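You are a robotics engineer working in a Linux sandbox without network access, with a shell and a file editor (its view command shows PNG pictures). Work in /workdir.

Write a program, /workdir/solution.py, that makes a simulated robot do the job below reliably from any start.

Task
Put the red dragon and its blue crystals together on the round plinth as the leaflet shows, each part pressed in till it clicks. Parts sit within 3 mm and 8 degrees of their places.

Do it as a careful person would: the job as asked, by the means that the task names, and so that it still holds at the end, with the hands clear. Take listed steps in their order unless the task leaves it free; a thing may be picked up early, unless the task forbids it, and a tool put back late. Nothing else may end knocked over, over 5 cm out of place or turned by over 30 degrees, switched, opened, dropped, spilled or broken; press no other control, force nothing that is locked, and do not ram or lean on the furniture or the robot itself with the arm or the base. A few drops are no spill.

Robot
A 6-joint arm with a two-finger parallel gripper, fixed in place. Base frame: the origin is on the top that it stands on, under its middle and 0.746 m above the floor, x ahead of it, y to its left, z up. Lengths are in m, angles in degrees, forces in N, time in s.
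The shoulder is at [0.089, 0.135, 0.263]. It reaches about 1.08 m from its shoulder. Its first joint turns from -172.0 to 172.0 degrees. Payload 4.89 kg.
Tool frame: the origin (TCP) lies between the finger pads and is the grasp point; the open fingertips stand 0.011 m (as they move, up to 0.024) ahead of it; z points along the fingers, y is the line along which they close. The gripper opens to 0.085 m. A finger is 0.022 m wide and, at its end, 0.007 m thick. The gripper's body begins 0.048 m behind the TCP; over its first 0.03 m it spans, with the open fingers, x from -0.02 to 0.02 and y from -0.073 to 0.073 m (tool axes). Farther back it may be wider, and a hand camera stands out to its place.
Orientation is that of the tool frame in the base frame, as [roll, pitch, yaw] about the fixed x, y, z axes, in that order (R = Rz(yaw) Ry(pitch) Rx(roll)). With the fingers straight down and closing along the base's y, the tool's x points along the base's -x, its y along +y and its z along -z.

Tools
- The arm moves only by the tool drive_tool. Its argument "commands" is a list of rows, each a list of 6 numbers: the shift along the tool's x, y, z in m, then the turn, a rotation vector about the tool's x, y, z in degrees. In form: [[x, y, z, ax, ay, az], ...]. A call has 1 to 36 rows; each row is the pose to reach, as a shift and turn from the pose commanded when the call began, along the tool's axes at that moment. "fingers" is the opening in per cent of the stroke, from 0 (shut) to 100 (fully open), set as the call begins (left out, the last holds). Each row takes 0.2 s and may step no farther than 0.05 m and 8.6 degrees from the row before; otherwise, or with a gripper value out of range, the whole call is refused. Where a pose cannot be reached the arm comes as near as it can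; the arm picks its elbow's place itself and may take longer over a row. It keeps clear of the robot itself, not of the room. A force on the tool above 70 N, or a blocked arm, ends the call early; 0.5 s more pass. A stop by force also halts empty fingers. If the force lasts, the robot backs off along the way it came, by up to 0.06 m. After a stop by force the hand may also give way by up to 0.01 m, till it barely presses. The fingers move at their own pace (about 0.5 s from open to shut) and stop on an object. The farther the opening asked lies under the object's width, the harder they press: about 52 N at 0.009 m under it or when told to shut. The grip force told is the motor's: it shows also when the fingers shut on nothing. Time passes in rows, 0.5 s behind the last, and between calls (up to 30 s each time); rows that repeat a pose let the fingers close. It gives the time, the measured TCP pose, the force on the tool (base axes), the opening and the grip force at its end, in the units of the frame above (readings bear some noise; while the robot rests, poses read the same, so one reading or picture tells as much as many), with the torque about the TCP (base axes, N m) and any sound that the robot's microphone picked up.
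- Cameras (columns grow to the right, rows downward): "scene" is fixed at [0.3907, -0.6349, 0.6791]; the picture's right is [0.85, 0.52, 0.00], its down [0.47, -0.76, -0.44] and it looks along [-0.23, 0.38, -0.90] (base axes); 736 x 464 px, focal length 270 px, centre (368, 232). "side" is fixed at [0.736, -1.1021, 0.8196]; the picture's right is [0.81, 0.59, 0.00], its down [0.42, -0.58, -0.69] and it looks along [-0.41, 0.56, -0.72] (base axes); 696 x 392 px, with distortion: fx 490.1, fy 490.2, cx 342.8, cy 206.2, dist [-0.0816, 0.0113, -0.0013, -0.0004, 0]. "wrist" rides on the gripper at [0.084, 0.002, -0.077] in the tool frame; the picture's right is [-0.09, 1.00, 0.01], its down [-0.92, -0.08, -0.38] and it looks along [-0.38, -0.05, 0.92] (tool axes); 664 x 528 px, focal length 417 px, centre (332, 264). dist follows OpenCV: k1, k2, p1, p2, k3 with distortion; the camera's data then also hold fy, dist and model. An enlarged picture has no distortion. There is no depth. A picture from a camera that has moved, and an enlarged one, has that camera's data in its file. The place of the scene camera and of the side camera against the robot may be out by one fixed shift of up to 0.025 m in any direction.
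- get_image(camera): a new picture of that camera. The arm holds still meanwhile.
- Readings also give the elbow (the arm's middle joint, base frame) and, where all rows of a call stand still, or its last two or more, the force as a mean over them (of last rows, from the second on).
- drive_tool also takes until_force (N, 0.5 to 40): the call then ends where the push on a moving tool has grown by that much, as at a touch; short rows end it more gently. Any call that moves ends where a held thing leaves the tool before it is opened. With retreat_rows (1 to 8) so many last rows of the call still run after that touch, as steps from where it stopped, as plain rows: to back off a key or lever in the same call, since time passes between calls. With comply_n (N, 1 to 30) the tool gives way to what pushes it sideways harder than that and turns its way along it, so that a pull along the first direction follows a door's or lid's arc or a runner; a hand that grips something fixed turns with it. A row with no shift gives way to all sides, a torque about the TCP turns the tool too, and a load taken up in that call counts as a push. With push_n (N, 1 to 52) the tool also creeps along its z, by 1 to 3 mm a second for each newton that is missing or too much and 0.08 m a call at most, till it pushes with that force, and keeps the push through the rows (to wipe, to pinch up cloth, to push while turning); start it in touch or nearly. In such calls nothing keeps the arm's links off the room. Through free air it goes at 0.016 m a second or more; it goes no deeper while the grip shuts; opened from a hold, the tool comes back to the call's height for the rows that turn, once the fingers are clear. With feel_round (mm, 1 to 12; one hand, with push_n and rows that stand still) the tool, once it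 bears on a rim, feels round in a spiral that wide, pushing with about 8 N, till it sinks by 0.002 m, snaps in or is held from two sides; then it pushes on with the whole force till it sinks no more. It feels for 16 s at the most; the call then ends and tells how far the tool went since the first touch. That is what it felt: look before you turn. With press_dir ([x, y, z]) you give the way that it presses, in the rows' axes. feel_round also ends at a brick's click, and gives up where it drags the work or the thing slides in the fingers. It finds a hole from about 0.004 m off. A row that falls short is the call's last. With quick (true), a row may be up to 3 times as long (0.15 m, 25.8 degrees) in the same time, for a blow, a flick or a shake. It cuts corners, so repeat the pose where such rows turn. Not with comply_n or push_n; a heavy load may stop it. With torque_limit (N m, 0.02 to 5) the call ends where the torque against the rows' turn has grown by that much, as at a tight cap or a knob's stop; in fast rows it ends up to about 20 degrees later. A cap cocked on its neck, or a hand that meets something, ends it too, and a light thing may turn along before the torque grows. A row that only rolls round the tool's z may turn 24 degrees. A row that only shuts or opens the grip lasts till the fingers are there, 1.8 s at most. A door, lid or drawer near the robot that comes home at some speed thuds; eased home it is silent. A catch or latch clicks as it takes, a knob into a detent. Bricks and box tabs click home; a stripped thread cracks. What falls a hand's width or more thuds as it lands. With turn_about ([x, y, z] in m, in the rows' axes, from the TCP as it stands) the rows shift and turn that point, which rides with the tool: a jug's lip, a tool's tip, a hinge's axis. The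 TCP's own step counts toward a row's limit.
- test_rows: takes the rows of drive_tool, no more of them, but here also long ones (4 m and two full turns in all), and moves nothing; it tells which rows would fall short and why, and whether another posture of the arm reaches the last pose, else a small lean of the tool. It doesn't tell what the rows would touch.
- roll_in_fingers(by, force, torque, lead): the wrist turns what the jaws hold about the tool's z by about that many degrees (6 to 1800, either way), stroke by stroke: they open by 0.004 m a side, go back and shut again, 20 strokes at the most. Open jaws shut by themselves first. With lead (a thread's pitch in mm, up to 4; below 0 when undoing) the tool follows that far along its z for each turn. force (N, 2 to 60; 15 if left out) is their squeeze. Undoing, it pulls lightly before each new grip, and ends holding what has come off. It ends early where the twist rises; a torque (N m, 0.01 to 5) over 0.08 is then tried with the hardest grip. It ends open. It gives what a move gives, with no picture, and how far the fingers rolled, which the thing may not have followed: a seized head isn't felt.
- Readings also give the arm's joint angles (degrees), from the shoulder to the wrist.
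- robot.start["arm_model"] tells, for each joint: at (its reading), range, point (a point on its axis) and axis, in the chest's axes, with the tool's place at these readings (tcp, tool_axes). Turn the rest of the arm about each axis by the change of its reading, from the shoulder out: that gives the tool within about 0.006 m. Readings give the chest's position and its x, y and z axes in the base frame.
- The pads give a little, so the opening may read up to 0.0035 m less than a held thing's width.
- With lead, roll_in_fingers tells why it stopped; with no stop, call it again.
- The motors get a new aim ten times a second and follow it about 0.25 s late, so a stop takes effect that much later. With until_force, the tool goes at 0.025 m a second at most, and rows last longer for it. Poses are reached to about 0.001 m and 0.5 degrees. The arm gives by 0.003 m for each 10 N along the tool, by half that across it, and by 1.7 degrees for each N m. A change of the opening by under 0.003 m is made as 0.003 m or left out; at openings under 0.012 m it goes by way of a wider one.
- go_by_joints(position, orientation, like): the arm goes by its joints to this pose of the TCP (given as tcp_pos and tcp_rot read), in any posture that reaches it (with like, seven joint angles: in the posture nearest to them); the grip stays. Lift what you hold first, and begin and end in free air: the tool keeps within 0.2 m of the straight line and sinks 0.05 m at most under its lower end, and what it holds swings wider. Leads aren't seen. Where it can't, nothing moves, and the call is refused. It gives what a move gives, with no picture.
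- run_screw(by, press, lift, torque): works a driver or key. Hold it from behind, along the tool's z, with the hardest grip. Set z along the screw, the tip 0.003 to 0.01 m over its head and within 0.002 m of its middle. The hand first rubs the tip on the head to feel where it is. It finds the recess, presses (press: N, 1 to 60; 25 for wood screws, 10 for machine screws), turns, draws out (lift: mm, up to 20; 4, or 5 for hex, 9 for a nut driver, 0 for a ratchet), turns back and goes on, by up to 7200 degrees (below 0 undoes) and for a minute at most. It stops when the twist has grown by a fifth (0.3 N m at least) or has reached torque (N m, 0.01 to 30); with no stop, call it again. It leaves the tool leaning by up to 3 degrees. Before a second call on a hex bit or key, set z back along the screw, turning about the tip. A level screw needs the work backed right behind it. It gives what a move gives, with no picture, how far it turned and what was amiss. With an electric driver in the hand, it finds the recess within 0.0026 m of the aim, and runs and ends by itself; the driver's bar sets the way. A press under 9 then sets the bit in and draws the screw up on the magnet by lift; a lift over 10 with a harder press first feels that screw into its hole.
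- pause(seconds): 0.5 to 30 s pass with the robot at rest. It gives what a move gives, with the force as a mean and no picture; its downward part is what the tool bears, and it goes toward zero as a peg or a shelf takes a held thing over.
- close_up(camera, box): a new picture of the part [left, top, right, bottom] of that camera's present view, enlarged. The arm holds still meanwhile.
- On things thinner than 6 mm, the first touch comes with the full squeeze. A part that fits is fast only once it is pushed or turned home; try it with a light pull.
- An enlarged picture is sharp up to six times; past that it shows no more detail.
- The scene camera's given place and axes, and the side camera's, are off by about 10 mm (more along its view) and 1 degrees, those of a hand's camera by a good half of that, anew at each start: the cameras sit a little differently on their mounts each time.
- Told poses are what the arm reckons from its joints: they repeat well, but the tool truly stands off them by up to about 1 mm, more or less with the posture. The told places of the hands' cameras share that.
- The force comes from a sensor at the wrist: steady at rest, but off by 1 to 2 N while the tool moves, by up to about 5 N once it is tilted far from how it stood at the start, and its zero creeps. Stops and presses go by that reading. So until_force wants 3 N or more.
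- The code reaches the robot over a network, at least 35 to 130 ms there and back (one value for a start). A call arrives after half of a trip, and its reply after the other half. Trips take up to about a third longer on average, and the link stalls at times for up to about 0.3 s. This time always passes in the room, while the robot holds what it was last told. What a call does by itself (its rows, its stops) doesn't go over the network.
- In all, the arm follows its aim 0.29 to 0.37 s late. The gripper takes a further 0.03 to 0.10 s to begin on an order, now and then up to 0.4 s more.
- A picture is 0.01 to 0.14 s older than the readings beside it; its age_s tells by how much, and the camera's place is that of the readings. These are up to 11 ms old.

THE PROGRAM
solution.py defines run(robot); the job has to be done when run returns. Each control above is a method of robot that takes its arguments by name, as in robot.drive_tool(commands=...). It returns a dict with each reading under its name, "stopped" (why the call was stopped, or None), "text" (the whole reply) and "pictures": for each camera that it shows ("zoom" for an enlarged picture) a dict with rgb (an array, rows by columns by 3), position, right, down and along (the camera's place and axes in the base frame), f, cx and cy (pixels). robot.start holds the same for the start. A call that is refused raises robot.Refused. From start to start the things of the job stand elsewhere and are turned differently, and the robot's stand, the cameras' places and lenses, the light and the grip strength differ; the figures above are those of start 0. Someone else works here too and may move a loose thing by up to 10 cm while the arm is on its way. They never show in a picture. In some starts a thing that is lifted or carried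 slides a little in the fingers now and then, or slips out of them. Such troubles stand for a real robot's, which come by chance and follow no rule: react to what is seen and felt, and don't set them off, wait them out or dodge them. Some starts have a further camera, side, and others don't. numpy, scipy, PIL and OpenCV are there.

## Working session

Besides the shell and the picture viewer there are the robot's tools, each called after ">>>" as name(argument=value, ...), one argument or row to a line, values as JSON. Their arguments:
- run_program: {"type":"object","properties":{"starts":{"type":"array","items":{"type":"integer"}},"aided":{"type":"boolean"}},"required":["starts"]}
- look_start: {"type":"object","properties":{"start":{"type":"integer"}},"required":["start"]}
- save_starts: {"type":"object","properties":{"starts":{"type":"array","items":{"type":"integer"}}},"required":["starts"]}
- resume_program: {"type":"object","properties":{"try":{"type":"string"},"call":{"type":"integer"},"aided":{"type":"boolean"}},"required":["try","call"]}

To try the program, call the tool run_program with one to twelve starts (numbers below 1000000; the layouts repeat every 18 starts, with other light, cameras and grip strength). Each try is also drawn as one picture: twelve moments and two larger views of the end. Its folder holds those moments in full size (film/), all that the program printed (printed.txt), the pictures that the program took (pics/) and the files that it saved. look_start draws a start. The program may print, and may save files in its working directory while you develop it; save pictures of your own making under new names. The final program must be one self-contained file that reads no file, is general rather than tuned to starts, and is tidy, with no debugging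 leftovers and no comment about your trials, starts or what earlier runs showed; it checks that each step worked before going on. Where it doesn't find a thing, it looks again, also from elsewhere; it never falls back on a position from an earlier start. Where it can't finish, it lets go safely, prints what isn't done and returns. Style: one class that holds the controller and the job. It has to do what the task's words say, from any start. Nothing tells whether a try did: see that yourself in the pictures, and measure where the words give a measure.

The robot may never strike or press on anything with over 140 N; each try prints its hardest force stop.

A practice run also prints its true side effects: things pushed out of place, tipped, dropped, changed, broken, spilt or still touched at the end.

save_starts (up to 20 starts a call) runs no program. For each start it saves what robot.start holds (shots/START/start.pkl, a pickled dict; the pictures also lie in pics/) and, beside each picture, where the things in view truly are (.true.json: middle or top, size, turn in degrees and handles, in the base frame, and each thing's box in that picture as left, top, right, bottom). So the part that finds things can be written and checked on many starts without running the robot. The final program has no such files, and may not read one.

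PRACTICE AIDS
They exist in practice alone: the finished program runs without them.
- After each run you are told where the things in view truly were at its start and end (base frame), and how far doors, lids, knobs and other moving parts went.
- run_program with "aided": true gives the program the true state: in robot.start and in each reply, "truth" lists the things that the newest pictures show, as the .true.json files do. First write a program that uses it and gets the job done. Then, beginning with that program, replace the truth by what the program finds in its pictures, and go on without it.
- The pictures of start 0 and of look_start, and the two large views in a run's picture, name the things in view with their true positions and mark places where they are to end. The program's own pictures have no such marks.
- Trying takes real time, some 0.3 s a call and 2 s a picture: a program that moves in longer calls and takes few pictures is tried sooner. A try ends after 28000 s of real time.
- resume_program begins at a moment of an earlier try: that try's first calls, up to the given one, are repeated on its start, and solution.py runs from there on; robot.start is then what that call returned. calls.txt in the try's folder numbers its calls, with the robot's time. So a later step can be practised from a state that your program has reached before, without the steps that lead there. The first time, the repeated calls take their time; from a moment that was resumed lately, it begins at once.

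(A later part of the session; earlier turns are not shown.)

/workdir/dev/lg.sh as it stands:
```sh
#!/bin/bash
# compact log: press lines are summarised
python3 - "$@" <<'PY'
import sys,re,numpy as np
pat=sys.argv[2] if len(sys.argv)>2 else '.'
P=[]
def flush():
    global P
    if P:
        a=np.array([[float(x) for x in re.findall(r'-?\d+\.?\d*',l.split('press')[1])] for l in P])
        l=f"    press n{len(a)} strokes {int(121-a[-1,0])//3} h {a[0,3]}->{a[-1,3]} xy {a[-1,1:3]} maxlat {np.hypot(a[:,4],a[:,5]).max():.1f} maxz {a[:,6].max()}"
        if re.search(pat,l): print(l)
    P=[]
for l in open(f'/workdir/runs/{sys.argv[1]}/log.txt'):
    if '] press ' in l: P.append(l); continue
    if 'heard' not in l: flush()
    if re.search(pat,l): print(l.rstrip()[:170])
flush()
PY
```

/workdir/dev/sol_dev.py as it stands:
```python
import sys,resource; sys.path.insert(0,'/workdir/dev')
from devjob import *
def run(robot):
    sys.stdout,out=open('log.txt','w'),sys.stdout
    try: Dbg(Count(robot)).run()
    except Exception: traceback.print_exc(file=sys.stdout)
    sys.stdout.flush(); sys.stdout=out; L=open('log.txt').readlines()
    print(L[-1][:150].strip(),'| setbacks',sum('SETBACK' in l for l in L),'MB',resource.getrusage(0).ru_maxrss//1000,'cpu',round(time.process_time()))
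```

>>> run_program(
  starts=[200,201,202,203,204,205,206,207,208,209,210,211],
)

```text
start 200: the program ran to its end; ended at 1002 s after 688 calls; force stops 0; side effects: none; picture: runs/047_start200/film.png
truly, at the start (base frame, m): dragon plinth middle [0.483, -0.227, 0.012], turned 123.0 degrees; crystal cluster middle [0.224, -0.217, 0.008], turned 63.0 degrees; dragon body middle [0.825, -0.343, 0.023], turned 138.0 degrees; dragon tail middle [0.683, -0.333, 0.019], turned -10.0 degrees; dragon wing middle [0.702, -0.458, 0.064], turned 140.0 degrees; dragon wing middle [0.336, -0.15, 0.064], turned 140.0 degrees; dragon neck middle [0.613, -0.041, 0.008], turned -131.0 degrees; dragon head middle [0.695, -0.135, 0.008], turned -140.0 degrees
truly, at the end (base frame, m): dragon plinth middle [0.483, -0.227, 0.012], turned 123.0 degrees; crystal cluster middle [0.504, -0.171, 0.041], turned 34.0 degrees; dragon body middle [0.476, -0.231, 0.053], turned 123.0 degrees; dragon tail middle [0.417, -0.251, 0.104], turned 120.0 degrees; dragon wing middle [0.509, -0.284, 0.127], turned 121.0 degrees; dragon wing middle [0.442, -0.181, 0.127], turned 125.0 degrees; dragon neck middle [0.503, -0.214, 0.104], turned 123.0 degrees; dragon head middle [0.518, -0.204, 0.144], turned 123.0 degrees
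The dragon and its crystals are in their places.

start 201: the program ran to its end; ended at 1094 s after 808 calls; force stops 0; side effects: none; picture: runs/047_start201/film.png
truly, at the start (base frame, m): dragon plinth middle [0.553, 0.218, 0.006], turned 179.0 degrees; crystal cluster middle [0.299, 0.109, 0.002], turned 96.0 degrees; dragon body middle [0.975, 0.329, 0.017], turned -89.0 degrees; dragon tail middle [0.864, 0.075, 0.005], turned 41.0 degrees; dragon wing middle [0.801, 0.149, 0.057], turned 176.0 degrees; dragon wing middle [0.326, 0.179, 0.057], turned 176.0 degrees; dragon neck middle [0.522, 0.393, 0.002], turned 72.0 degrees; dragon head middle [0.329, 0.268, 0.002], turned -116.0 degrees
truly, at the end (base frame, m): dragon plinth middle [0.551, 0.218, 0.006], turned 178.0 degrees; crystal cluster middle [0.518, 0.266, 0.035], turned 88.0 degrees; dragon body middle [0.55, 0.21, 0.046], turned 178.0 degrees; dragon tail middle [0.533, 0.151, 0.097], turned 176.0 degrees; dragon wing middle [0.611, 0.207, 0.119], turned 176.0 degrees; dragon wing middle [0.49, 0.211, 0.119], turned 180.0 degrees; dragon neck middle [0.551, 0.242, 0.097], turned 178.0 degrees; dragon head middle [0.553, 0.258, 0.136], turned 177.0 degrees
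The dragon and its crystals are in their places.

start 202: the program ran to its end; ended at 934 s after 716 calls; force stops 0; side effects: none; picture: runs/047_start202/film.png
truly, at the start (base frame, m): dragon plinth middle [0.051, -0.566, 0.01], turned -15.0 degrees; crystal cluster middle [0.002, -0.25, 0.007], turned 114.0 degrees; dragon body middle [0.28, -0.731, 0.021], turned -9.0 degrees; dragon tail middle [0.277, -0.516, 0.017], turned -99.0 degrees; dragon wing middle [0.045, -0.827, 0.062], turned 88.0 degrees; dragon wing middle [0.061, -0.349, 0.062], turned 88.0 degrees; dragon neck middle [0.185, -0.319, 0.006], turned 11.0 degrees; dragon head middle [0.228, -0.196, 0.006], turned 161.0 degrees; leaflet middle [-0.209, -0.563, 0.135], turned 90.0 degrees
truly, at the end (base frame, m): dragon plinth middle [0.051, -0.566, 0.01], turned -15.0 degrees; crystal cluster middle [0.072, -0.621, 0.039], turned -104.0 degrees; dragon body middle [0.053, -0.558, 0.051], turned -15.0 degrees; dragon tail middle [0.083, -0.504, 0.102], turned -17.0 degrees; dragon wing middle [-0.006, -0.542, 0.125], turned -16.0 degrees; dragon wing middle [0.112, -0.573, 0.125], turned -13.0 degrees; dragon neck middle [0.045, -0.589, 0.102], turned -15.0 degrees; dragon head middle [0.041, -0.606, 0.142], turned -15.0 degrees; leaflet middle [-0.209, -0.563, 0.135], turned 90.0 degrees
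The dragon and its crystals are in their places.

start 203: the program ran to its end; ended at 914 s after 661 calls; force stops 0; side effects: none; picture: runs/047_start203/film.png
truly, at the start (base frame, m): dragon plinth middle [0.196, -0.56, 0.009], turned 63.0 degrees; crystal cluster middle [0.283, -0.328, 0.006], turned -108.0 degrees; dragon body middle [0.257, -0.838, 0.02], turned 70.0 degrees; dragon tail middle [0.382, -0.713, 0.016], turned 8.0 degrees; dragon wing middle [0.166, -0.794, 0.06], turned 89.0 degrees; dragon wing middle [0.177, -0.319, 0.06], turned 89.0 degrees; dragon neck middle [0.43, -0.496, 0.006], turned -114.0 degrees; dragon head middle [0.436, -0.308, 0.005], turned 42.0 degrees
truly, at the end (base frame, m): dragon plinth middle [0.196, -0.56, 0.009], turned 63.0 degrees; crystal cluster middle [0.253, -0.55, 0.038], turned -26.0 degrees; dragon body middle [0.188, -0.556, 0.049], turned 64.0 degrees; dragon tail middle [0.143, -0.516, 0.099], turned 61.0 degrees; dragon wing middle [0.161, -0.609, 0.122], turned 61.0 degrees; dragon wing middle [0.214, -0.502, 0.122], turned 65.0 degrees; dragon neck middle [0.217, -0.57, 0.099], turned 64.0 degrees; dragon head middle [0.231, -0.577, 0.139], turned 63.0 degrees; leaflet middle [-0.1, -0.598, 0.139], turned 95.0 degrees
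The dragon and its crystals are in their places.

start 204: the simulator could not run this start; take another

start 205: the program ran to its end; ended at 1195 s after 894 calls; force stops 0; side effects: none; picture: runs/047_start205/film.png
truly, at the start (base frame, m): dragon plinth middle [0.437, -0.423, 0.005], turned -61.0 degrees; crystal cluster middle [0.516, -0.704, 0.001], turned 57.0 degrees; dragon body middle [0.349, -0.136, 0.015], turned -176.0 degrees; dragon tail middle [0.157, -0.35, 0.001], turned -26.0 degrees; dragon wing middle [0.283, -0.207, 0.055], turned -50.0 degrees; dragon wing middle [0.587, -0.573, 0.055], turned -50.0 degrees; dragon neck middle [0.646, -0.549, 0.001], turned 68.0 degrees; dragon head middle [0.553, -0.802, 0.001], turned -132.0 degrees; leaflet middle [0.652, -0.286, 0.116], turned -60.0 degrees
truly, at the end (base frame, m): dragon plinth middle [0.437, -0.422, 0.005], turned -62.0 degrees; crystal cluster middle [0.412, -0.474, 0.033], turned -152.0 degrees; dragon body middle [0.444, -0.418, 0.045], turned -62.0 degrees; dragon tail middle [0.502, -0.404, 0.095], turned -64.0 degrees; dragon wing middle [0.416, -0.365, 0.117], turned -63.0 degrees; dragon wing middle [0.473, -0.47, 0.117], turned -60.0 degrees; dragon neck middle [0.416, -0.433, 0.095], turned -61.0 degrees; dragon head middle [0.401, -0.441, 0.134], turned -62.0 degrees; leaflet middle [0.652, -0.286, 0.116], turned -60.0 degrees
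The dragon and its crystals are in their places.

start 206: the program ran to its end; ended at 1162 s after 833 calls; force stops 0; side effects: none; picture: runs/047_start206/film.png
truly, at the start (base frame, m): dragon plinth middle [0.05, -0.568, 0.006], turned 0.0 degrees; crystal cluster middle [0.087, -0.407, 0.002], turned -106.0 degrees; dragon body middle [0.312, -0.941, 0.018], turned 151.0 degrees; dragon tail middle [0.291, -0.608, 0.014], turned 30.0 degrees; dragon wing middle [0.086, -0.786, 0.063], turned 92.0 degrees; dragon wing middle [0.068, -0.298, 0.063], turned 92.0 degrees; dragon neck middle [0.28, -0.269, 0.002], turned -105.0 degrees; dragon head middle [0.014, -0.404, 0.002], turned 56.0 degrees
truly, at the end (base frame, m): dragon plinth middle [0.05, -0.568, 0.006], turned 0.0 degrees; crystal cluster middle [0.088, -0.62, 0.038], turned 89.0 degrees; dragon body middle [0.05, -0.558, 0.051], turned 0.0 degrees; dragon tail middle [0.067, -0.493, 0.108], turned -2.0 degrees; dragon wing middle [-0.017, -0.558, 0.133], turned -1.0 degrees; dragon wing middle [0.117, -0.557, 0.133], turned 2.0 degrees; dragon neck middle [0.05, -0.594, 0.108], turned 1.0 degrees; dragon head middle [0.05, -0.613, 0.151], turned 0.0 degrees; leaflet middle [-0.19, -0.567, 0.129], turned 97.0 degrees
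The dragon and its crystals are in their places.

start 207: the program ran to its end; ended at 877 s after 642 calls; force stops 0; side effects: none; picture: runs/047_start207/film.png
truly, at the start (base frame, m): dragon plinth middle [0.205, -0.533, 0.009], turned 166.0 degrees; crystal cluster middle [0.263, -0.28, 0.005], turned 91.0 degrees; dragon body middle [0.276, -0.877, 0.021], turned 97.0 degrees; dragon tail middle [0.371, -0.533, 0.008], turned -127.0 degrees; dragon wing middle [0.152, -0.784, 0.066], turned 94.0 degrees; dragon wing middle [0.12, -0.297, 0.066], turned 94.0 degrees; dragon neck middle [0.063, -0.527, 0.005], turned -74.0 degrees; dragon head middle [0.421, -0.61, 0.005], turned 107.0 degrees; leaflet middle [-0.115, -0.592, 0.127], turned 89.0 degrees
truly, at the end (base frame, m): dragon plinth middle [0.205, -0.533, 0.009], turned 166.0 degrees; crystal cluster middle [0.18, -0.473, 0.041], turned -14.0 degrees; dragon body middle [0.203, -0.542, 0.054], turned 166.0 degrees; dragon tail middle [0.169, -0.602, 0.111], turned 163.0 degrees; dragon wing middle [0.268, -0.56, 0.136], turned 164.0 degrees; dragon wing middle [0.137, -0.526, 0.136], turned 167.0 degrees; dragon neck middle [0.211, -0.507, 0.111], turned 166.0 degrees; dragon head middle [0.216, -0.489, 0.155], turned 166.0 degrees
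The dragon and its crystals are in their places.

start 208: the program ran to its end; ended at 111 s after 57 calls; force stops 0; side effects: none; picture: runs/047_start208/film.png
truly, at the start (base frame, m): dragon plinth middle [0.292, -0.556, 0.007], turned 13.0 degrees; crystal cluster middle [0.12, -0.464, 0.004], turned -43.0 degrees; dragon body middle [0.231, -0.843, 0.019], turned -16.0 degrees; dragon tail middle [0.061, -0.751, 0.015], turned -96.0 degrees; dragon wing middle [0.121, -0.819, 0.061], turned 87.0 degrees; dragon wing middle [0.148, -0.338, 0.061], turned 87.0 degrees; dragon neck middle [0.122, -0.654, 0.003], turned 164.0 degrees; dragon head middle [0.405, -0.756, 0.003], turned 16.0 degrees
truly, at the end (base frame, m): dragon plinth middle [0.292, -0.556, 0.007], turned 13.0 degrees; crystal cluster middle [0.12, -0.464, 0.004], turned -43.0 degrees; dragon body middle [0.231, -0.843, 0.019], turned -16.0 degrees; dragon tail middle [0.061, -0.751, 0.015], turned -96.0 degrees; dragon wing middle [0.121, -0.819, 0.061], turned 87.0 degrees; dragon wing middle [0.148, -0.338, 0.061], turned 87.0 degrees; dragon neck middle [0.122, -0.654, 0.003], turned 164.0 degrees; dragon head middle [0.405, -0.756, 0.003], turned 16.0 degrees
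Stopped: the crystal wasn't found. Not mounted: crystal, body, tail, right wing, left wing, neck, head.

start 209: the program ran to its end; ended at 980 s after 682 calls; force stops 0; side effects: none; picture: runs/047_start209/film.png
truly, at the start (base frame, m): dragon plinth middle [0.043, 0.568, 0.004], turned 51.0 degrees; crystal cluster middle [-0.036, 0.286, 0.001], turned -141.0 degrees; dragon body middle [0.087, 0.898, 0.015], turned 176.0 degrees; dragon tail middle [0.047, 0.8, 0.003], turned -26.0 degrees; dragon wing middle [0.194, 0.832, 0.056], turned -91.0 degrees; dragon wing middle [0.189, 0.354, 0.056], turned -91.0 degrees; dragon neck middle [0.132, 0.348, 0.001], turned 48.0 degrees; dragon head middle [0.265, 0.439, 0.001], turned 153.0 degrees
truly, at the end (base frame, m): dragon plinth middle [0.043, 0.568, 0.004], turned 51.0 degrees; crystal cluster middle [0.102, 0.565, 0.034], turned 51.0 degrees; dragon body middle [0.037, 0.573, 0.045], turned 51.0 degrees; dragon tail middle [-0.001, 0.622, 0.096], turned 50.0 degrees; dragon wing middle [-0.002, 0.526, 0.119], turned 50.0 degrees; dragon wing middle [0.073, 0.621, 0.119], turned 54.0 degrees; dragon neck middle [0.062, 0.553, 0.096], turned 52.0 degrees; dragon head middle [0.075, 0.542, 0.137], turned 52.0 degrees
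The dragon and its crystals are in their places.

start 210: the program ran to its end; ended at 2397 s after 1552 calls; force stops 0; side effects: none; picture: runs/047_start210/film.png
truly, at the start (base frame, m): dragon plinth middle [0.297, -0.49, 0.012], turned -100.0 degrees; crystal cluster middle [0.38, -0.18, 0.008], turned 17.0 degrees; dragon body middle [0.389, -0.837, 0.024], turned -5.0 degrees; dragon tail middle [0.417, -0.7, 0.011], turned 163.0 degrees; dragon wing middle [0.214, -0.766, 0.067], turned 93.0 degrees; dragon wing middle [0.185, -0.281, 0.067], turned 93.0 degrees; dragon neck middle [0.414, -0.223, 0.008], turned -37.0 degrees; dragon head middle [0.418, -0.383, 0.008], turned -131.0 degrees
truly, at the end (base frame, m): dragon plinth middle [0.297, -0.489, 0.012], turned -100.0 degrees; crystal cluster middle [0.24, -0.517, 0.043], turned -10.0 degrees; dragon body middle [0.306, -0.491, 0.056], turned -100.0 degrees; dragon tail middle [0.366, -0.518, 0.111], turned -101.0 degrees; dragon wing middle [0.319, -0.427, 0.136], turned -102.0 degrees; dragon wing middle [0.29, -0.555, 0.136], turned -104.0 degrees; dragon neck middle [0.271, -0.485, 0.111], turned -100.0 degrees; dragon head middle [0.354, -0.324, 0.037], turned -87.0 degrees; leaflet middle [-0.004, -0.513, 0.126], turned 108.0 degrees
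Stopped: the plinth wasn't found again. Not mounted: head.

start 211: the program ran to its end; ended at 1074 s after 776 calls; force stops 0; side effects: none; picture: runs/047_start211/film.png
truly, at the start (base frame, m): dragon plinth middle [0.237, -0.605, 0.012], turned 166.0 degrees; crystal cluster middle [0.045, -0.373, 0.008], turned 121.0 degrees; dragon body middle [0.035, -0.814, 0.024], turned -161.0 degrees; dragon tail middle [0.162, -0.91, 0.019], turned 53.0 degrees; dragon wing middle [0.115, -0.844, 0.068], turned 91.0 degrees; dragon wing middle [0.107, -0.356, 0.068], turned 91.0 degrees; dragon neck middle [0.052, -0.633, 0.008], turned -123.0 degrees; dragon head middle [0.266, -0.446, 0.007], turned -151.0 degrees
truly, at the end (base frame, m): dragon plinth middle [0.237, -0.605, 0.012], turned 166.0 degrees; crystal cluster middle [0.213, -0.545, 0.044], turned 166.0 degrees; dragon body middle [0.235, -0.614, 0.056], turned 166.0 degrees; dragon tail middle [0.202, -0.673, 0.113], turned 163.0 degrees; dragon wing middle [0.3, -0.631, 0.138], turned 165.0 degrees; dragon wing middle [0.169, -0.598, 0.138], turned 168.0 degrees; dragon neck middle [0.244, -0.579, 0.113], turned 166.0 degrees; dragon head middle [0.248, -0.561, 0.157], turned 166.0 degrees
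The dragon and its crystals are in their places.
```

View /workdir/runs/047_start208/film.png

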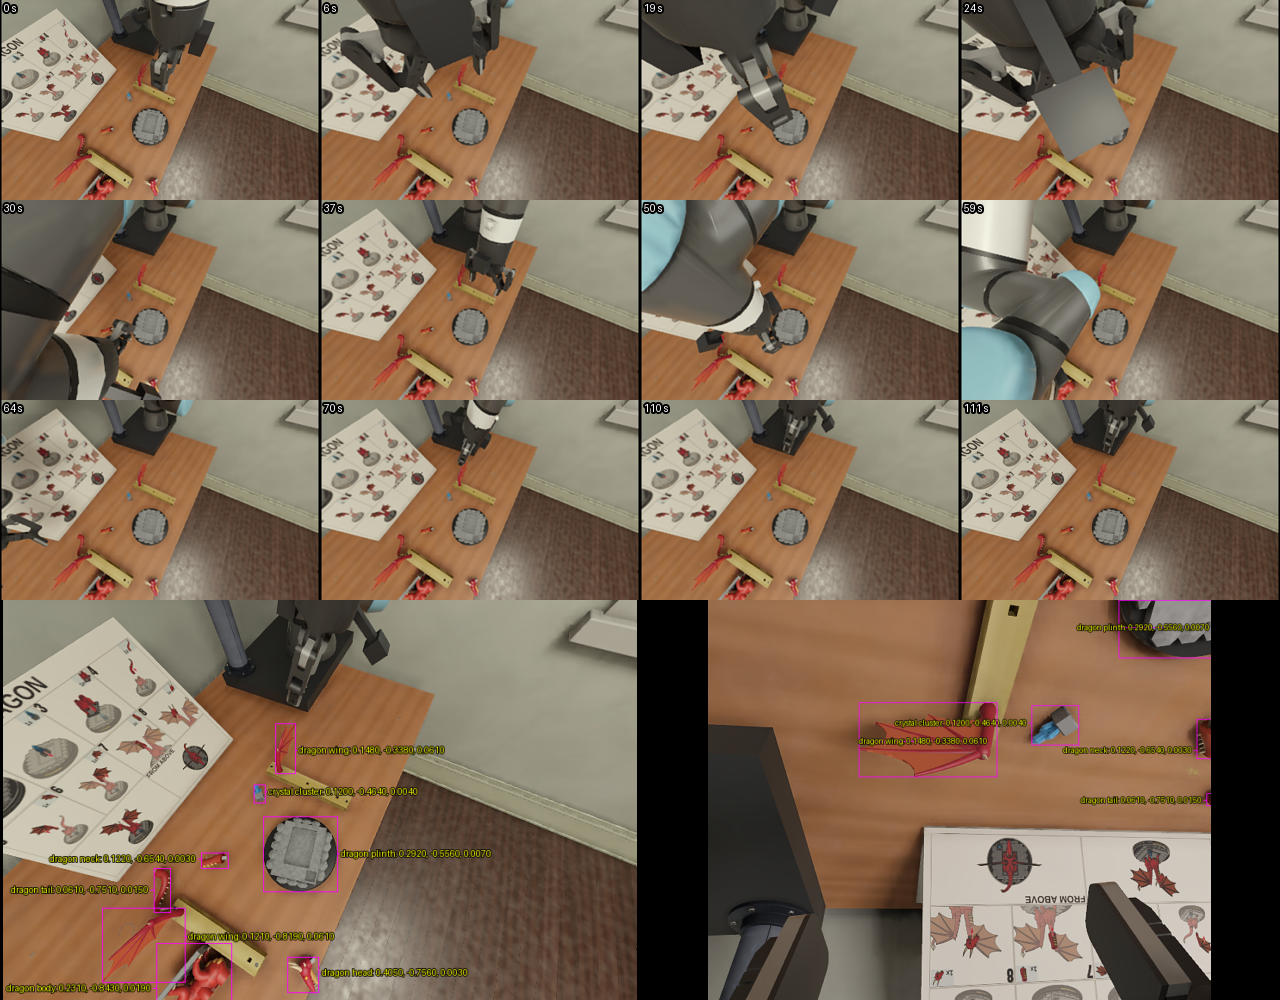

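View /workdir/runs/047_start210/film.png

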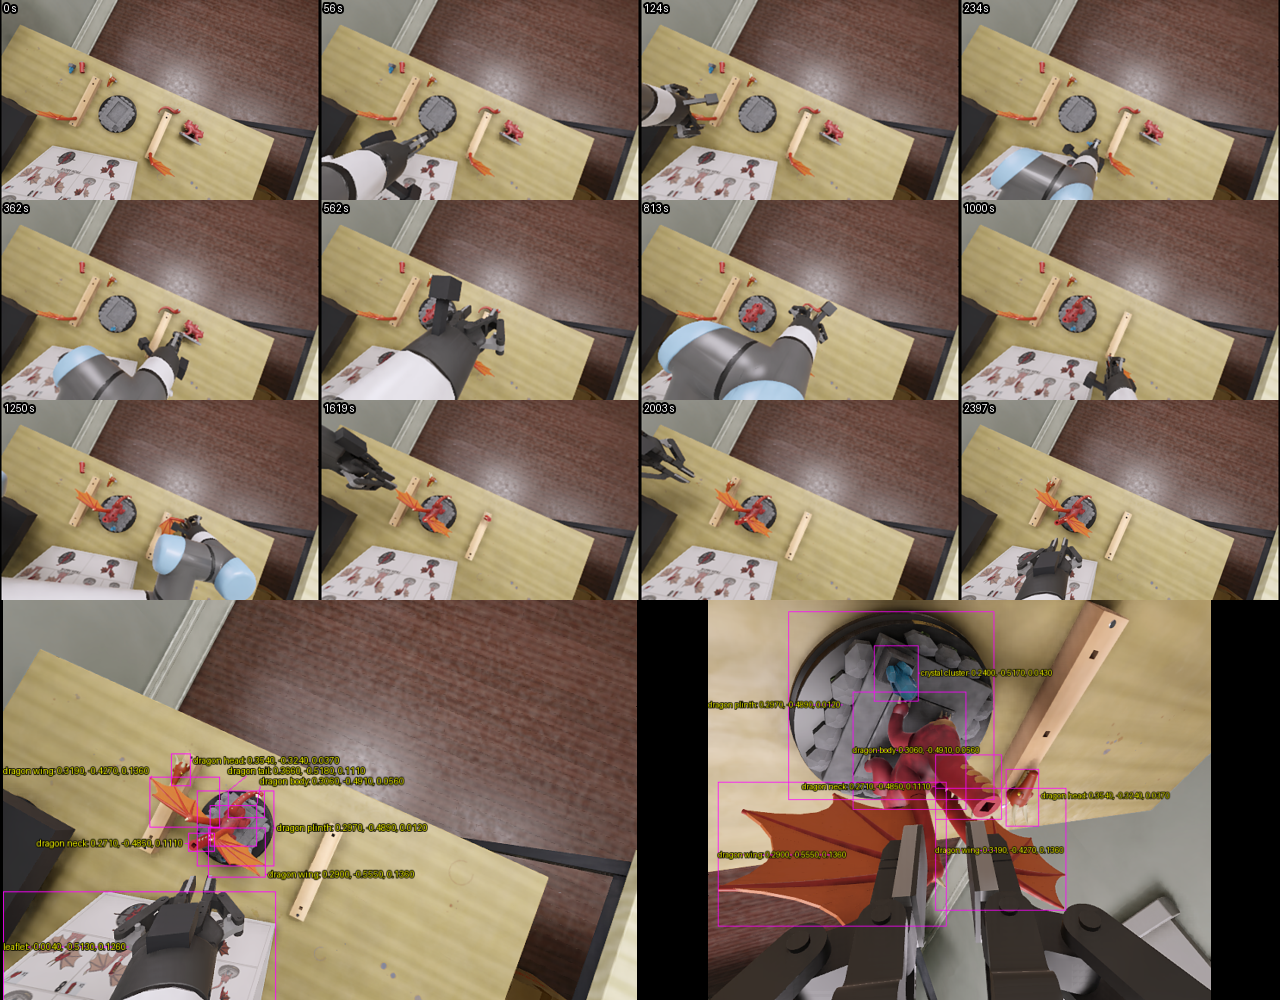

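```bash
cd /workdir && cp solution.py dev/built_047.py && cp dev/sol_dev.py solution.py; ls runs/047_start208/pics | head -70 | tr '\n' ' '; ls runs/047_start210/pics | wc -l; cat mont.py
```

```text
000_scene.json 000_scene.png 000_side.json 000_side.png 000_wrist.json 000_wrist.png 007_wrist.json 007_wrist.png 011_wrist.json 011_wrist.png 014_wrist.json 014_wrist.png 018_wrist.json 018_wrist.png 022_wrist.json 022_wrist.png 025_zoom.json 025_zoom.png 029_zoom.json 029_zoom.png 032_zoom.json 032_zoom.png 036_zoom.json 036_zoom.png 039_zoom.json 039_zoom.png 043_zoom.json 043_zoom.png 046_zoom.json 046_zoom.png 050_zoom.json 050_zoom.png 054_zoom.json 054_zoom.png 058_zoom.json 058_zoom.png 062_zoom.json 062_zoom.png 067_zoom.json 067_zoom.png 678
import sys,glob
from PIL import Image, ImageDraw
def mont(files,cols,out,scale=1.0,rot=0,label=True):
    ims=[Image.open(f).convert('RGB') if isinstance(f,str) else Image.fromarray(f) for f in files]
    w=int(max(i.width for i in ims)*scale);h=int(max(i.height for i in ims)*scale)
    rows=(len(ims)+cols-1)//cols
    W=Image.new('RGB',(w*cols,h*rows))
    for k,i in enumerate(ims):
        if scale!=1: i=i.resize((int(i.width*scale),int(i.height*scale)),Image.LANCZOS)
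        if label: ImageDraw.Draw(i).text((3,3),files[k].split('/')[-1] if isinstance(files[k],str) else str(k),fill=(0,255,255))
        W.paste(i,((k%cols)*w,(k//cols)*h))
    if rot: W=W.rotate(rot)
    W.save(out)
if __name__=='__main__':
    mont(sys.argv[4:],int(sys.argv[2]),sys.argv[1],float(sys.argv[3]))
```

>>> run_program(
  starts=[208,210],
  aided=true,
)

```text
start 208: the program ran to its end; ended at 114 s after 57 calls; force stops 0; side effects: none; picture: runs/048_start208/film.png
truly, at the start (base frame, m): dragon plinth middle [0.292, -0.556, 0.007], turned 13.0 degrees; crystal cluster middle [0.12, -0.464, 0.004], turned -43.0 degrees; dragon body middle [0.231, -0.843, 0.019], turned -16.0 degrees; dragon tail middle [0.061, -0.751, 0.015], turned -96.0 degrees; dragon wing middle [0.121, -0.819, 0.061], turned 87.0 degrees; dragon wing middle [0.148, -0.338, 0.061], turned 87.0 degrees; dragon neck middle [0.122, -0.654, 0.003], turned 164.0 degrees; dragon head middle [0.405, -0.756, 0.003], turned 16.0 degrees
truly, at the end (base frame, m): dragon plinth middle [0.292, -0.556, 0.007], turned 13.0 degrees; crystal cluster middle [0.12, -0.464, 0.004], turned -43.0 degrees; dragon body middle [0.231, -0.843, 0.019], turned -16.0 degrees; dragon tail middle [0.061, -0.751, 0.015], turned -96.0 degrees; dragon wing middle [0.121, -0.819, 0.061], turned 87.0 degrees; dragon wing middle [0.148, -0.338, 0.061], turned 87.0 degrees; dragon neck middle [0.122, -0.654, 0.003], turned 164.0 degrees; dragon head middle [0.405, -0.756, 0.003], turned 16.0 degrees
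Stopped: the crystal wasn't found. Not mounted: crystal, body, tail, right wing, left wing, neck, head. | setbacks 6 MB 368 cpu 52

start 210: the program ran to its end; ended at 1542 s after 1036 calls; force stops 0; side effects: none; picture: runs/048_start210/film.png
truly, at the start (base frame, m): dragon plinth middle [0.297, -0.49, 0.012], turned -100.0 degrees; crystal cluster middle [0.38, -0.18, 0.008], turned 17.0 degrees; dragon body middle [0.389, -0.837, 0.024], turned -5.0 degrees; dragon tail middle [0.417, -0.7, 0.011], turned 163.0 degrees; dragon wing middle [0.214, -0.766, 0.067], turned 93.0 degrees; dragon wing middle [0.185, -0.281, 0.067], turned 93.0 degrees; dragon neck middle [0.414, -0.223, 0.008], turned -37.0 degrees; dragon head middle [0.418, -0.383, 0.008], turned -131.0 degrees
truly, at the end (base frame, m): dragon plinth middle [0.297, -0.49, 0.012], turned -100.0 degrees; crystal cluster middle [0.24, -0.517, 0.043], turned 80.0 degrees; dragon body middle [0.306, -0.491, 0.056], turned -100.0 degrees; dragon tail middle [0.366, -0.519, 0.111], turned -103.0 degrees; dragon wing middle [0.319, -0.427, 0.136], turned -102.0 degrees; dragon wing middle [0.295, -0.556, 0.136], turned -98.0 degrees; dragon neck middle [0.271, -0.485, 0.111], turned -100.0 degrees; dragon head middle [0.253, -0.482, 0.154], turned -101.0 degrees; leaflet middle [-0.004, -0.513, 0.126], turned 108.0 degrees
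The dragon and its crystals are in their places. | setbacks 3 MB 411 cpu 213
```

```bash
cd /workdir && dev/lg.sh 048_start208 | head -40; echo; dev/lg.sh 048_start210 | grep -v "pregrasp\|gripped\|TRUE" | head -190 | cut -c1-130
```

```text
[7s p1] plinth spot [ 0.292 -0.546 0.015] [ 0.292 -0.566 0.015] 0.37
[24s p5] leaflet 0.73 [ 0.525 -0.771 0.001] 1.09
[51s p13] plinth 8 0.84 [ 0.292 -0.556 -0.006] 0.96 0.02 [ 5.875 -2.565 2.082 0.358 0.16 0.128]
[51s p13] leaflet 0.79 [ 0.533 -0.775 -0.007] 1.14
[66s p15] try tail 0.27 [ 0.242 -0.837 0.032] 355 0.05 0.06
[66s p15] try body 0.84 [ 0.242 -0.837 0.032] 355 0.05 0.06
[82s p17] try right wing 0.54 0.15 [ 0.146 -0.354 0.063]
[82s p17] try left wing 0.82 0.88 [ 0.146 -0.354 0.063]
[82s p17] === checkpoint crystal call 55
[82s p17] SETBACK the crystal wasn't found
[82s p17] SETBACK the crystal wasn't found
[82s p17] SETBACK the crystal wasn't found
[82s p17] SETBACK the crystal wasn't found
[82s p17] SETBACK the crystal wasn't found
[82s p17] SETBACK the crystal wasn't found
Stopped: the crystal wasn't found. Not mounted: crystal, body, tail, right wing, left wing, neck, head.

[14s p1] plinth spot [ 0.28 -0.462 0.015] [ 0.28 -0.494 0.015] 0.28
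[31s p5] leaflet 0.79 [ 0.001 -0.507 -0. ] 0.96
[57s p13] plinth 8 0.32 [ 0.288 -0.488 -0.006] 0.99 0.02 [ 9.095 5.038 5.872 -0.294 0.797 -0.383]
[89s p22] plinth 8 0.54 [ 0.297 -0.49 -0.007] 1.0 0.02 [10.155 4.922 6.998 -0.183 0.52 -0.343]
[101s p24] plinth spot [ 0.284 -0.486 0.015] [ 0.296 -0.49 0.015] 0.27
[118s p28] leaflet 0.8 [-0.003 -0.513 0. ] 0.98
[145s p36] plinth 8 0.75 [ 0.297 -0.49 -0.005] 1.0 0.02 [10.01 5.434 5.059 -0.311 0.67 -0.351]
[145s p36] leaflet 0.78 [-0.007 -0.511 -0.002] 0.99
[162s p38] try right wing 0.29 0.31 [ 0.396 -0.834 0.027]
[162s p38] try left wing 0.3 0.34 [ 0.396 -0.834 0.027]
[162s p38] try right wing 0.34 0.33 [ 0.396 -0.834 0.027]
[162s p38] try left wing 0.32 0.33 [ 0.396 -0.834 0.027]
[162s p38] try right wing 0.32 [ 0.396 -0.834 0.027] 673 0.06 0.08
[162s p38] try left wing 0.32 [ 0.396 -0.834 0.027] 673 0.06 0.08
[162s p38] try body 0.82 [ 0.396 -0.834 0.027] 673 0.06 0.08
[183s p40] try tail 0.23 [ 0.211 -0.729 0.056] 187 0.05 0.11
[183s p40] try right wing 0.78 0.85 [ 0.211 -0.729 0.056]
[183s p40] try left wing 0.55 0.34 [ 0.211 -0.729 0.056]
[196s p42] try tail 0.83 [ 0.427 -0.704 0.009] 115 0.05 0.03
[207s p44] try left wing 0.83 0.76 [ 0.187 -0.315 0.056]
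[217s p46] try neck 0.86 [ 0.411 -0.225 0.01 ] 128 0.03 0.04
[227s p48] try head 0.82 [ 0.415 -0.384 0.009] 90 0.02 0.03
[238s p50] try crystal 0.78 [ 0.376 -0.182 0.007] 38 0.01 0.02
[238s p50] === checkpoint crystal call 150
[250s p53] locate crystal 0.93 [0.002 0.463] up [ 1. -0. 0.01]
[250s p53] plan crystal 18.89 ['table', 'plinth'] () False
[263s p53] grasp 8 z [-0.85 0.15 -0.5 ] tilt 31.0
[270s p55] in hand 0.67 [0. 1.5 0.1] [ 2.6 -0.4 0.6] gap 11.2
[283s p55] carried to table 8.01 up [0. 0. 1.] tilt 60.0
[284s p56] in hand 0.65 [-0.2 0.7 -0.2] [1.8 0.8 0.3] gap 11.2
    press n6 strokes 0 h 5.7->5.6 xy [ 0.7 -0.6] maxlat 1.7 maxz 3.0
[302s p57] plinth check 0.78 doubted []
[309s p59] locate crystal 0.71 [0.003 1.13 ] up [ 0. -0.01 1. ]
[309s p59] plan crystal 3.41 ['plinth'] () False
[317s p59] grasp 3 z [-0. 0. -1.] tilt 0.0
[325s p61] in hand 0.88 [ 0.9 0.9 -1.4] [ 0.4 0.8 -0.2] gap 20.8
[332s p61] carried to plinth 0.36 up [0. 0. 1.] tilt 1.0
[334s p62] in hand 0.85 [ 0.3 0.2 -0.7] [ 0.1 -0.2 -0.2] gap 20.8
[334s p62] aim 0.91 [-0.3 0.9 0.2] -0.02
[348s p62] heard: snap [-0.7, 1.2, 21.0]
    press n12 strokes 0 h 5.8->-0.1 xy [-0.   0.2] maxlat 3.4 maxz 23.4
[365s p64] locate crystal 0.95 [0.001 0.446] up [-0. 0. 1.]
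[365s p64] plinth after 0.92 [0.2 1.6 0.1]
[365s p64] SEATED crystal 1 [0.1 0.1 0.4] [ 0.3 -0.4 -179.4]
[365s p64] === checkpoint body call 236
[369s p65] plinth check 0.75 doubted []
[377s p67] locate body 0.84 [0.001 0.119] up [ 0.99 -0.01 -0.15]
[377s p67] plan body 16.06 ['table', 'table', 'plinth'] () False
[382s p67] grasp 2 z [-0.97 0.26 0. ] tilt 17.0
[390s p69] in hand 0.72 [ 0.1 0. -0.7] [-0.3 -0.1 -0.1] gap 70.7
[401s p69] carried to table 14.91 up [ 0.99 0. -0.15] tilt 17.0
[402s p70] in hand 0.71 [-8.4 -0.2 -0.2] [-0.1 -0.2 -2.6] gap 70.7
[412s p71] in hand 0.7 [ 0.2 0. -0. ] [ 0.1 -0. -0. ] gap 70.7
[420s p71] carried to table 14.9 up [ 0.99 0. -0.15] tilt 15.0
[422s p72] in hand 0.71 [-0.1 0.6 -0.1] [ 0. -0. -0.] gap 70.7
    press n6 strokes 0 h -0.3->-0.3 xy [-1.5 -0.1] maxlat 4.2 maxz 0.1
[443s p73] plinth check 0.91 doubted []
[450s p75] locate body 0.8 [0.001 0.446] up [ 0.99 -0. -0.16]
[450s p75] plan body 9.2 ['table', 'plinth'] () False
[457s p75] grasp 1 z [-0.71 0. -0.71] tilt 54.0
[463s p77] in hand 0.71 [-0.5 3.3 -6.5] [ 1.8 -0.5 -1.1] gap 14.0
[480s p77] carried to table 4.26 up [0. 0. 1.] tilt 46.0
[482s p78] in hand 0.68 [ 4.3 -1.6 -2. ] [-1. -3.8 0.6] gap 13.5
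    press n7 strokes 0 h 0.4->0.3 xy [0.5 0.2] maxlat 1.0 maxz 3.9
[513s p81] locate body 0.7 [0.003 0.218] up [0. 0. 1.]
[513s p81] plan body 0.23 ['plinth'] () False
[519s p81] grasp 0 z [ 0. -0.26 -0.97] tilt 15.0
[527s p83] in hand 0.84 [1.1 0.2 0.2] [ 0.1 -0.1 -0.1] gap 42.9
[539s p83] carried to plinth 0.11 up [ 0. -0. 1.] tilt 15.0
[541s p84] in hand 0.77 [-0. -0.4 0.1] [-0.2 0. 0. ] gap 42.9
[541s p84] aim 0.86 [-1.4 -1.4 0.1] -0.07
[556s p84] heard: snap [-2.2, -1.2, 35.3]
    press n12 strokes 0 h 1.4->-0.1 xy [ 0.8 -0.3] maxlat 3.1 maxz 36.9
[573s p86] locate body 0.75 [0. 0.443] up [0. 0. 1.]
[573s p86] plinth after 0.78 [-1.8 -2. 0.1]
[573s p86] SEATED body 2 [-0.1 -0.2 0.1] [ 0. -0.1 -0.1]
[573s p86] plan head 18.26 ['right rack', 'plinth'] () False
[573s p86] === checkpoint tail call 367
[591s p89] locate tail 0.81 [0.002 0.425] up [ 0.77 -0.09 -0.63]
[591s p89] plan tail 30.42 ['table', 'plinth', 'plinth'] () False
[600s p89] grasp 39 z [-1. 0. 0.] tilt 40.0
[608s p90] SETBACK the fingers didn't get hold of the tail
[612s p91] plinth check 0.75 doubted []
[619s p93] locate tail 0.76 [ 0.023 45.645] up [ 0.96 -0.26 0.09]
[619s p93] plan tail 11.95 ['plinth', 'plinth'] () False
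[628s p93] grasp 16 z [-0.99 0.03 -0.1 ] tilt 13.0
[632s p94] SETBACK the fingers didn't get hold of the tail
[636s p95] plinth check 0.45 doubted []
[657s p100] plinth again 0.61 [ 0.296 -0.489 -0.005]
[668s p102] locate tail 0.85 [0.002 0.542] up [ 0.96 -0.26 0.1 ]
[668s p102] plan tail 11.8 ['plinth', 'plinth'] () False
[678s p102] grasp 16 z [-0.99 0.03 -0.1 ] tilt 14.0
[686s p104] in hand 0.83 [-1.1 -2.6 1.9] [-4.9 -3.1 -3.2] gap 15.6
[693s p104] carried to table 17.53 up [ 0.96 -0.26 0.1 ] tilt 17.0
[695s p105] in hand 0.84 [-0.3 -0.3 -0.3] [ 0.1 -0.9 -1.1] gap 15.6
    press n5 strokes 0 h -0.1->-0.2 xy [ 1.5 -0.2] maxlat 3.2 maxz 0.8
[716s p108] locate tail 0.82 [0.002 2.318] up [ 0.96 -0.25 0.08]
[716s p108] plan tail 17.75 ['plinth', 'plinth'] () False
[728s p108] grasp 16 z [-0.99 0.03 -0.1 ] tilt 13.0
[736s p110] in hand 0.91 [ 1. -2.1 2.3] [-4.2 -3.3 -2.1] gap 15.6
[740s p110] carried to table 17.46 up [ 0.96 -0.26 0.1 ] tilt 15.0
[741s p111] in hand 0.86 [-0. -0.2 -0.1] [ 0.1 0. -0. ] gap 15.6
    press n5 strokes 0 h 0.1->0.1 xy [ 1.4 -0.8] maxlat 3.1 maxz 0.7
[764s p114] locate tail 0.82 [0.002 0.5 ] up [ 0.96 -0.25 0.09]
[764s p114] plan tail 20.02 ['plinth', 'plinth'] () False
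[773s p114] grasp 16 z [-0.99 0.03 -0.1 ] tilt 13.0
[780s p116] in hand 0.8 [-0.6 -3.6 2. ] [-5.6 -2.9 -2.2] gap 16.1
[784s p116] carried to table 17.36 up [ 0.96 -0.26 0.1 ] tilt 16.0
[786s p117] in hand 0.84 [-0.3 0.2 -0.1] [ 0.2 -1. -1.4] gap 16.1
    press n5 strokes 0 h 0.2->0.1 xy [ 1.  -0.4] maxlat 2.7 maxz 1.5
[807s p120] locate tail 0.82 [0.002 2.048] up [ 0.97 -0.25 0.08]
[807s p120] plan tail 19.01 ['left rack', 'plinth'] () False
[818s p120] grasp 26 z [-0.81 -0.53 -0.25] tilt 48.0
[824s p122] in hand 0.76 [-2.4 -0.7 2.3] [-2.1 -0.5 -2.1] gap 9.6
[835s p122] carried to left rack 10.61 up [0. 0. 1.] tilt 75.0
[836s p123] in hand 0.75 [-1.7 0.1 1.3] [-1.9 -1.6 -2.4] gap 9.6
[836s p123] aim 0.8 [-1.1 2.7 0.6] 0.06
    press n13 strokes 0 h 10.8->2.4 xy [2.8 3.2] maxlat 4.3 maxz 4.4
[853s p124] in hand 0.73 [-2. -3.8 10.4] [-7.6 4.3 0.2] gap 9.1
[853s p124] in hole [ 0.8 -0.6 12.6] [-7.5 4.1 0.2]
[858s p125] in hand 0.74 [ 0.1 0.2 -0.2] [-0.1 -0. -0.1] gap 9.1
[865s p125] carried to left rack 13.56 up [0. 0. 1.] tilt 67.0
[866s p126] in hand 0.73 [-0.1 -0.3 0.1] [0.1 0.2 0. ] gap 9.1
[866s p126] aim 0.72 [-1.2 2.7 0.4] -0.02
    press n3 strokes 0 h -1.3->-4.1 xy [0.5 0.5] maxlat 0.6 maxz 2.5
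[877s p127] in hand 0.75 [-2.2 -5.8 17.5] [-12.6 9.1 1.5] gap 9.1
[889s p127] carried to plinth 10.95 up [0. 0. 1.] tilt 53.0
[890s p128] in hand 0.69 [0. 0.1 0. ] [-0.2 -0.4 -0.2] gap 9.1
[890s p128] aim 0.74 [-0.7 1.2 0.4] -0.09
    press n6 strokes 0 h 0.1->-1.2 xy [0.9 1.1] maxlat 2.8 maxz 7.3
[906s p129] in hand 0.76 [-1.2 -1.4 3.3] [-2.6 1. -0.5] gap 9.1
[906s p129] in hole [-0.2 -0.3 2.3] [-2.7 1.1 0. ]
[914s p130] plinth check 0.73 doubted []
[921s p132] locate tail 0.83 [0.002 3.387] up [0.01 0. 1. ]
[921s p132] plinth after 0.74 [-0.4 0.4 0.1]
[921s p132] SEATED tail 2 [ 0.1 -0.2 1.2] [ 0.1 -0.8 -0. ]
[921s p132] plan tail 1.17 ['plinth'] () False
[929s p132] grasp 0 z [ 0. -0.26 -0.97] tilt 15.0
[939s p133] heard: snap [0.6, -1.7, 22.8]
[942s p133] heard: pop [2.5, -2.2, 3.5]
[944s p133] heard: snap [0.3, -0.2, 0.7]
    press n8 strokes 0 h 1.3->0.1 xy [-0.3  2. ] maxlat 2.6 maxz 22.2
[955s p135] locate tail 0.81 [0.001 0.112] up [0.01 0. 1. ]
[955s p135] plinth after 0.78 [ 2.4 -0.7 0.1]
[955s p135] SEATED tail 3 [0. 0.1 0.6] [ 0. -0.6 -0.1]
[955s p135] === checkpoint right wing call 617
[970s p138] locate right wing 0.83 [0.002 0.087] up [ 0.04 -0.01 1. ]
[970s p138] plan right wing 2.44 ['plinth'] () False
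[980s p138] grasp 0 z [ 0.26 0. -0.97] tilt 17.0
[986s p140] in hand 0.71 [0.5 0. 0. ] [-1.5 -0.4 -0.1] gap 13.5
[998s p140] carried to plinth 0.32 up [0. 0. 1.] tilt 15.0
[1000s p141] in hand 0.72 [0.1 0.1 0.4] [ 1.2 -0. -2.8] gap 13.3
[1000s p141] aim 0.77 [-0.6 -1.4 -0. ] 0.12
[1012s p141] heard: snap [0.9, 1.7, 19.1]
    press n7 strokes 0 h -0.1->-1.4 xy [-0.1  0.4] maxlat 2.5 maxz 18.7
[1029s p143] locate right wing 0.74 [0.001 0.622] up [ 0.01 -0. 1. ]
[1029s p143] plinth after 0.68 [-1.4 -0.9 -0. ]
[1029s p143] SEATED right wing 4 [ 0.4 0.5 -1.2] [-0.2 -0.7 -0.2]
[1029s p143] === checkpoint left wing call 664
[1033s p144] plinth check 0.79 doubted []
[1042s p146] locate left wing 0.79 [0.001 0.237] up [-0.04 -0.01 1. ]
[1042s p146] plan left wing 0.84 ['plinth'] () False
[1051s p146] grasp 0 z [ 0.26 0. -0.97] tilt 12.0
[1057s p148] in hand 0.92 [ 0.7 -0.2 0.3] [-1.3 -0.6 -0.4] gap 13.5
[1067s p148] carried to plinth 0.41 up [0. 0. 1.] tilt 15.0
[1068s p149] in hand 0.84 [ 0.1 1.3 -0.6] [ 1.4 0.6 -0.8] gap 13.5
[1068s p149] aim 0.71 [ 1.1 -0.7 0.1] 0.28
[1085s p149] heard: snap [-0.4, -0.3, 14.7]
    press n13 strokes 0 h 8.3->-0.9 xy [1.1 1.1] maxlat 4.3 maxz 14.0
[1100s p151] locate left wing 0.72 [0.002 1.052] up [-0.01 -0.01 1. ]
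[1100s p151] plinth after 0.64 [ 0.9 -0.8 0. ]
[1100s p151] SEATED left wing 5 [-0.1 -0.1 0.4] [-0.5 0.8 0.4]
[1100s p151] === checkpoint neck call 715
[1112s p154] locate neck 0.95 [0.002 0.336] up [-0.99 0.17 -0.03]
[1112s p154] plan neck 11.95 ['right rack', 'plinth'] () False
[1124s p154] grasp 3 z [ 0.5 0.25 -0.83] tilt 65.0
[1124s p155] SETBACK the neck isn't where it was
[1135s p158] locate neck 0.95 [0.003 0.323] up [-0.99 0.16 -0.02]
[1135s p158] plan neck 11.69 ['right rack', 'plinth'] () False
[1148s p158] grasp 1 z [ 0.71 0. -0.71] tilt 47.0
[1156s p160] in hand 0.95 [-0.9 -0.8 -2.9] [-0.9 1.3 -0.5] gap 16.1
[1167s p160] carried to right rack 5.06 up [0. 0. 1.] tilt 46.0
[1169s p161] in hand 0.91 [ 2.4 0.3 -11.2] [1. 3.7 2. ] gap 15.6
[1169s p161] aim 0.0 [ 0. -0. 0.] 0.0
[1172s p162] in hand 0.86 [ 0. -0.1 0. ] [-0.1 0.1 -0.3] gap 15.6
[1181s p162] carried to right rack 5.4 up [0. 0. 1.] tilt 50.0
[1183s p163] in hand 0.91 [-2.5 0.4 -0.6] [-0. 1.9 1.5] gap 15.6
[1183s p163] aim 1.0 [ 1.4 -1.5 0.7] -0.11
    press n37 strokes 22 h 9.4->2.3 xy [ 2.6 -1.2] maxlat 5.2 maxz 8.5
[1232s p164] in hand 0.93 [-2.8 1.8 0.2] [1.9 2.2 1.9] gap 16.1
```

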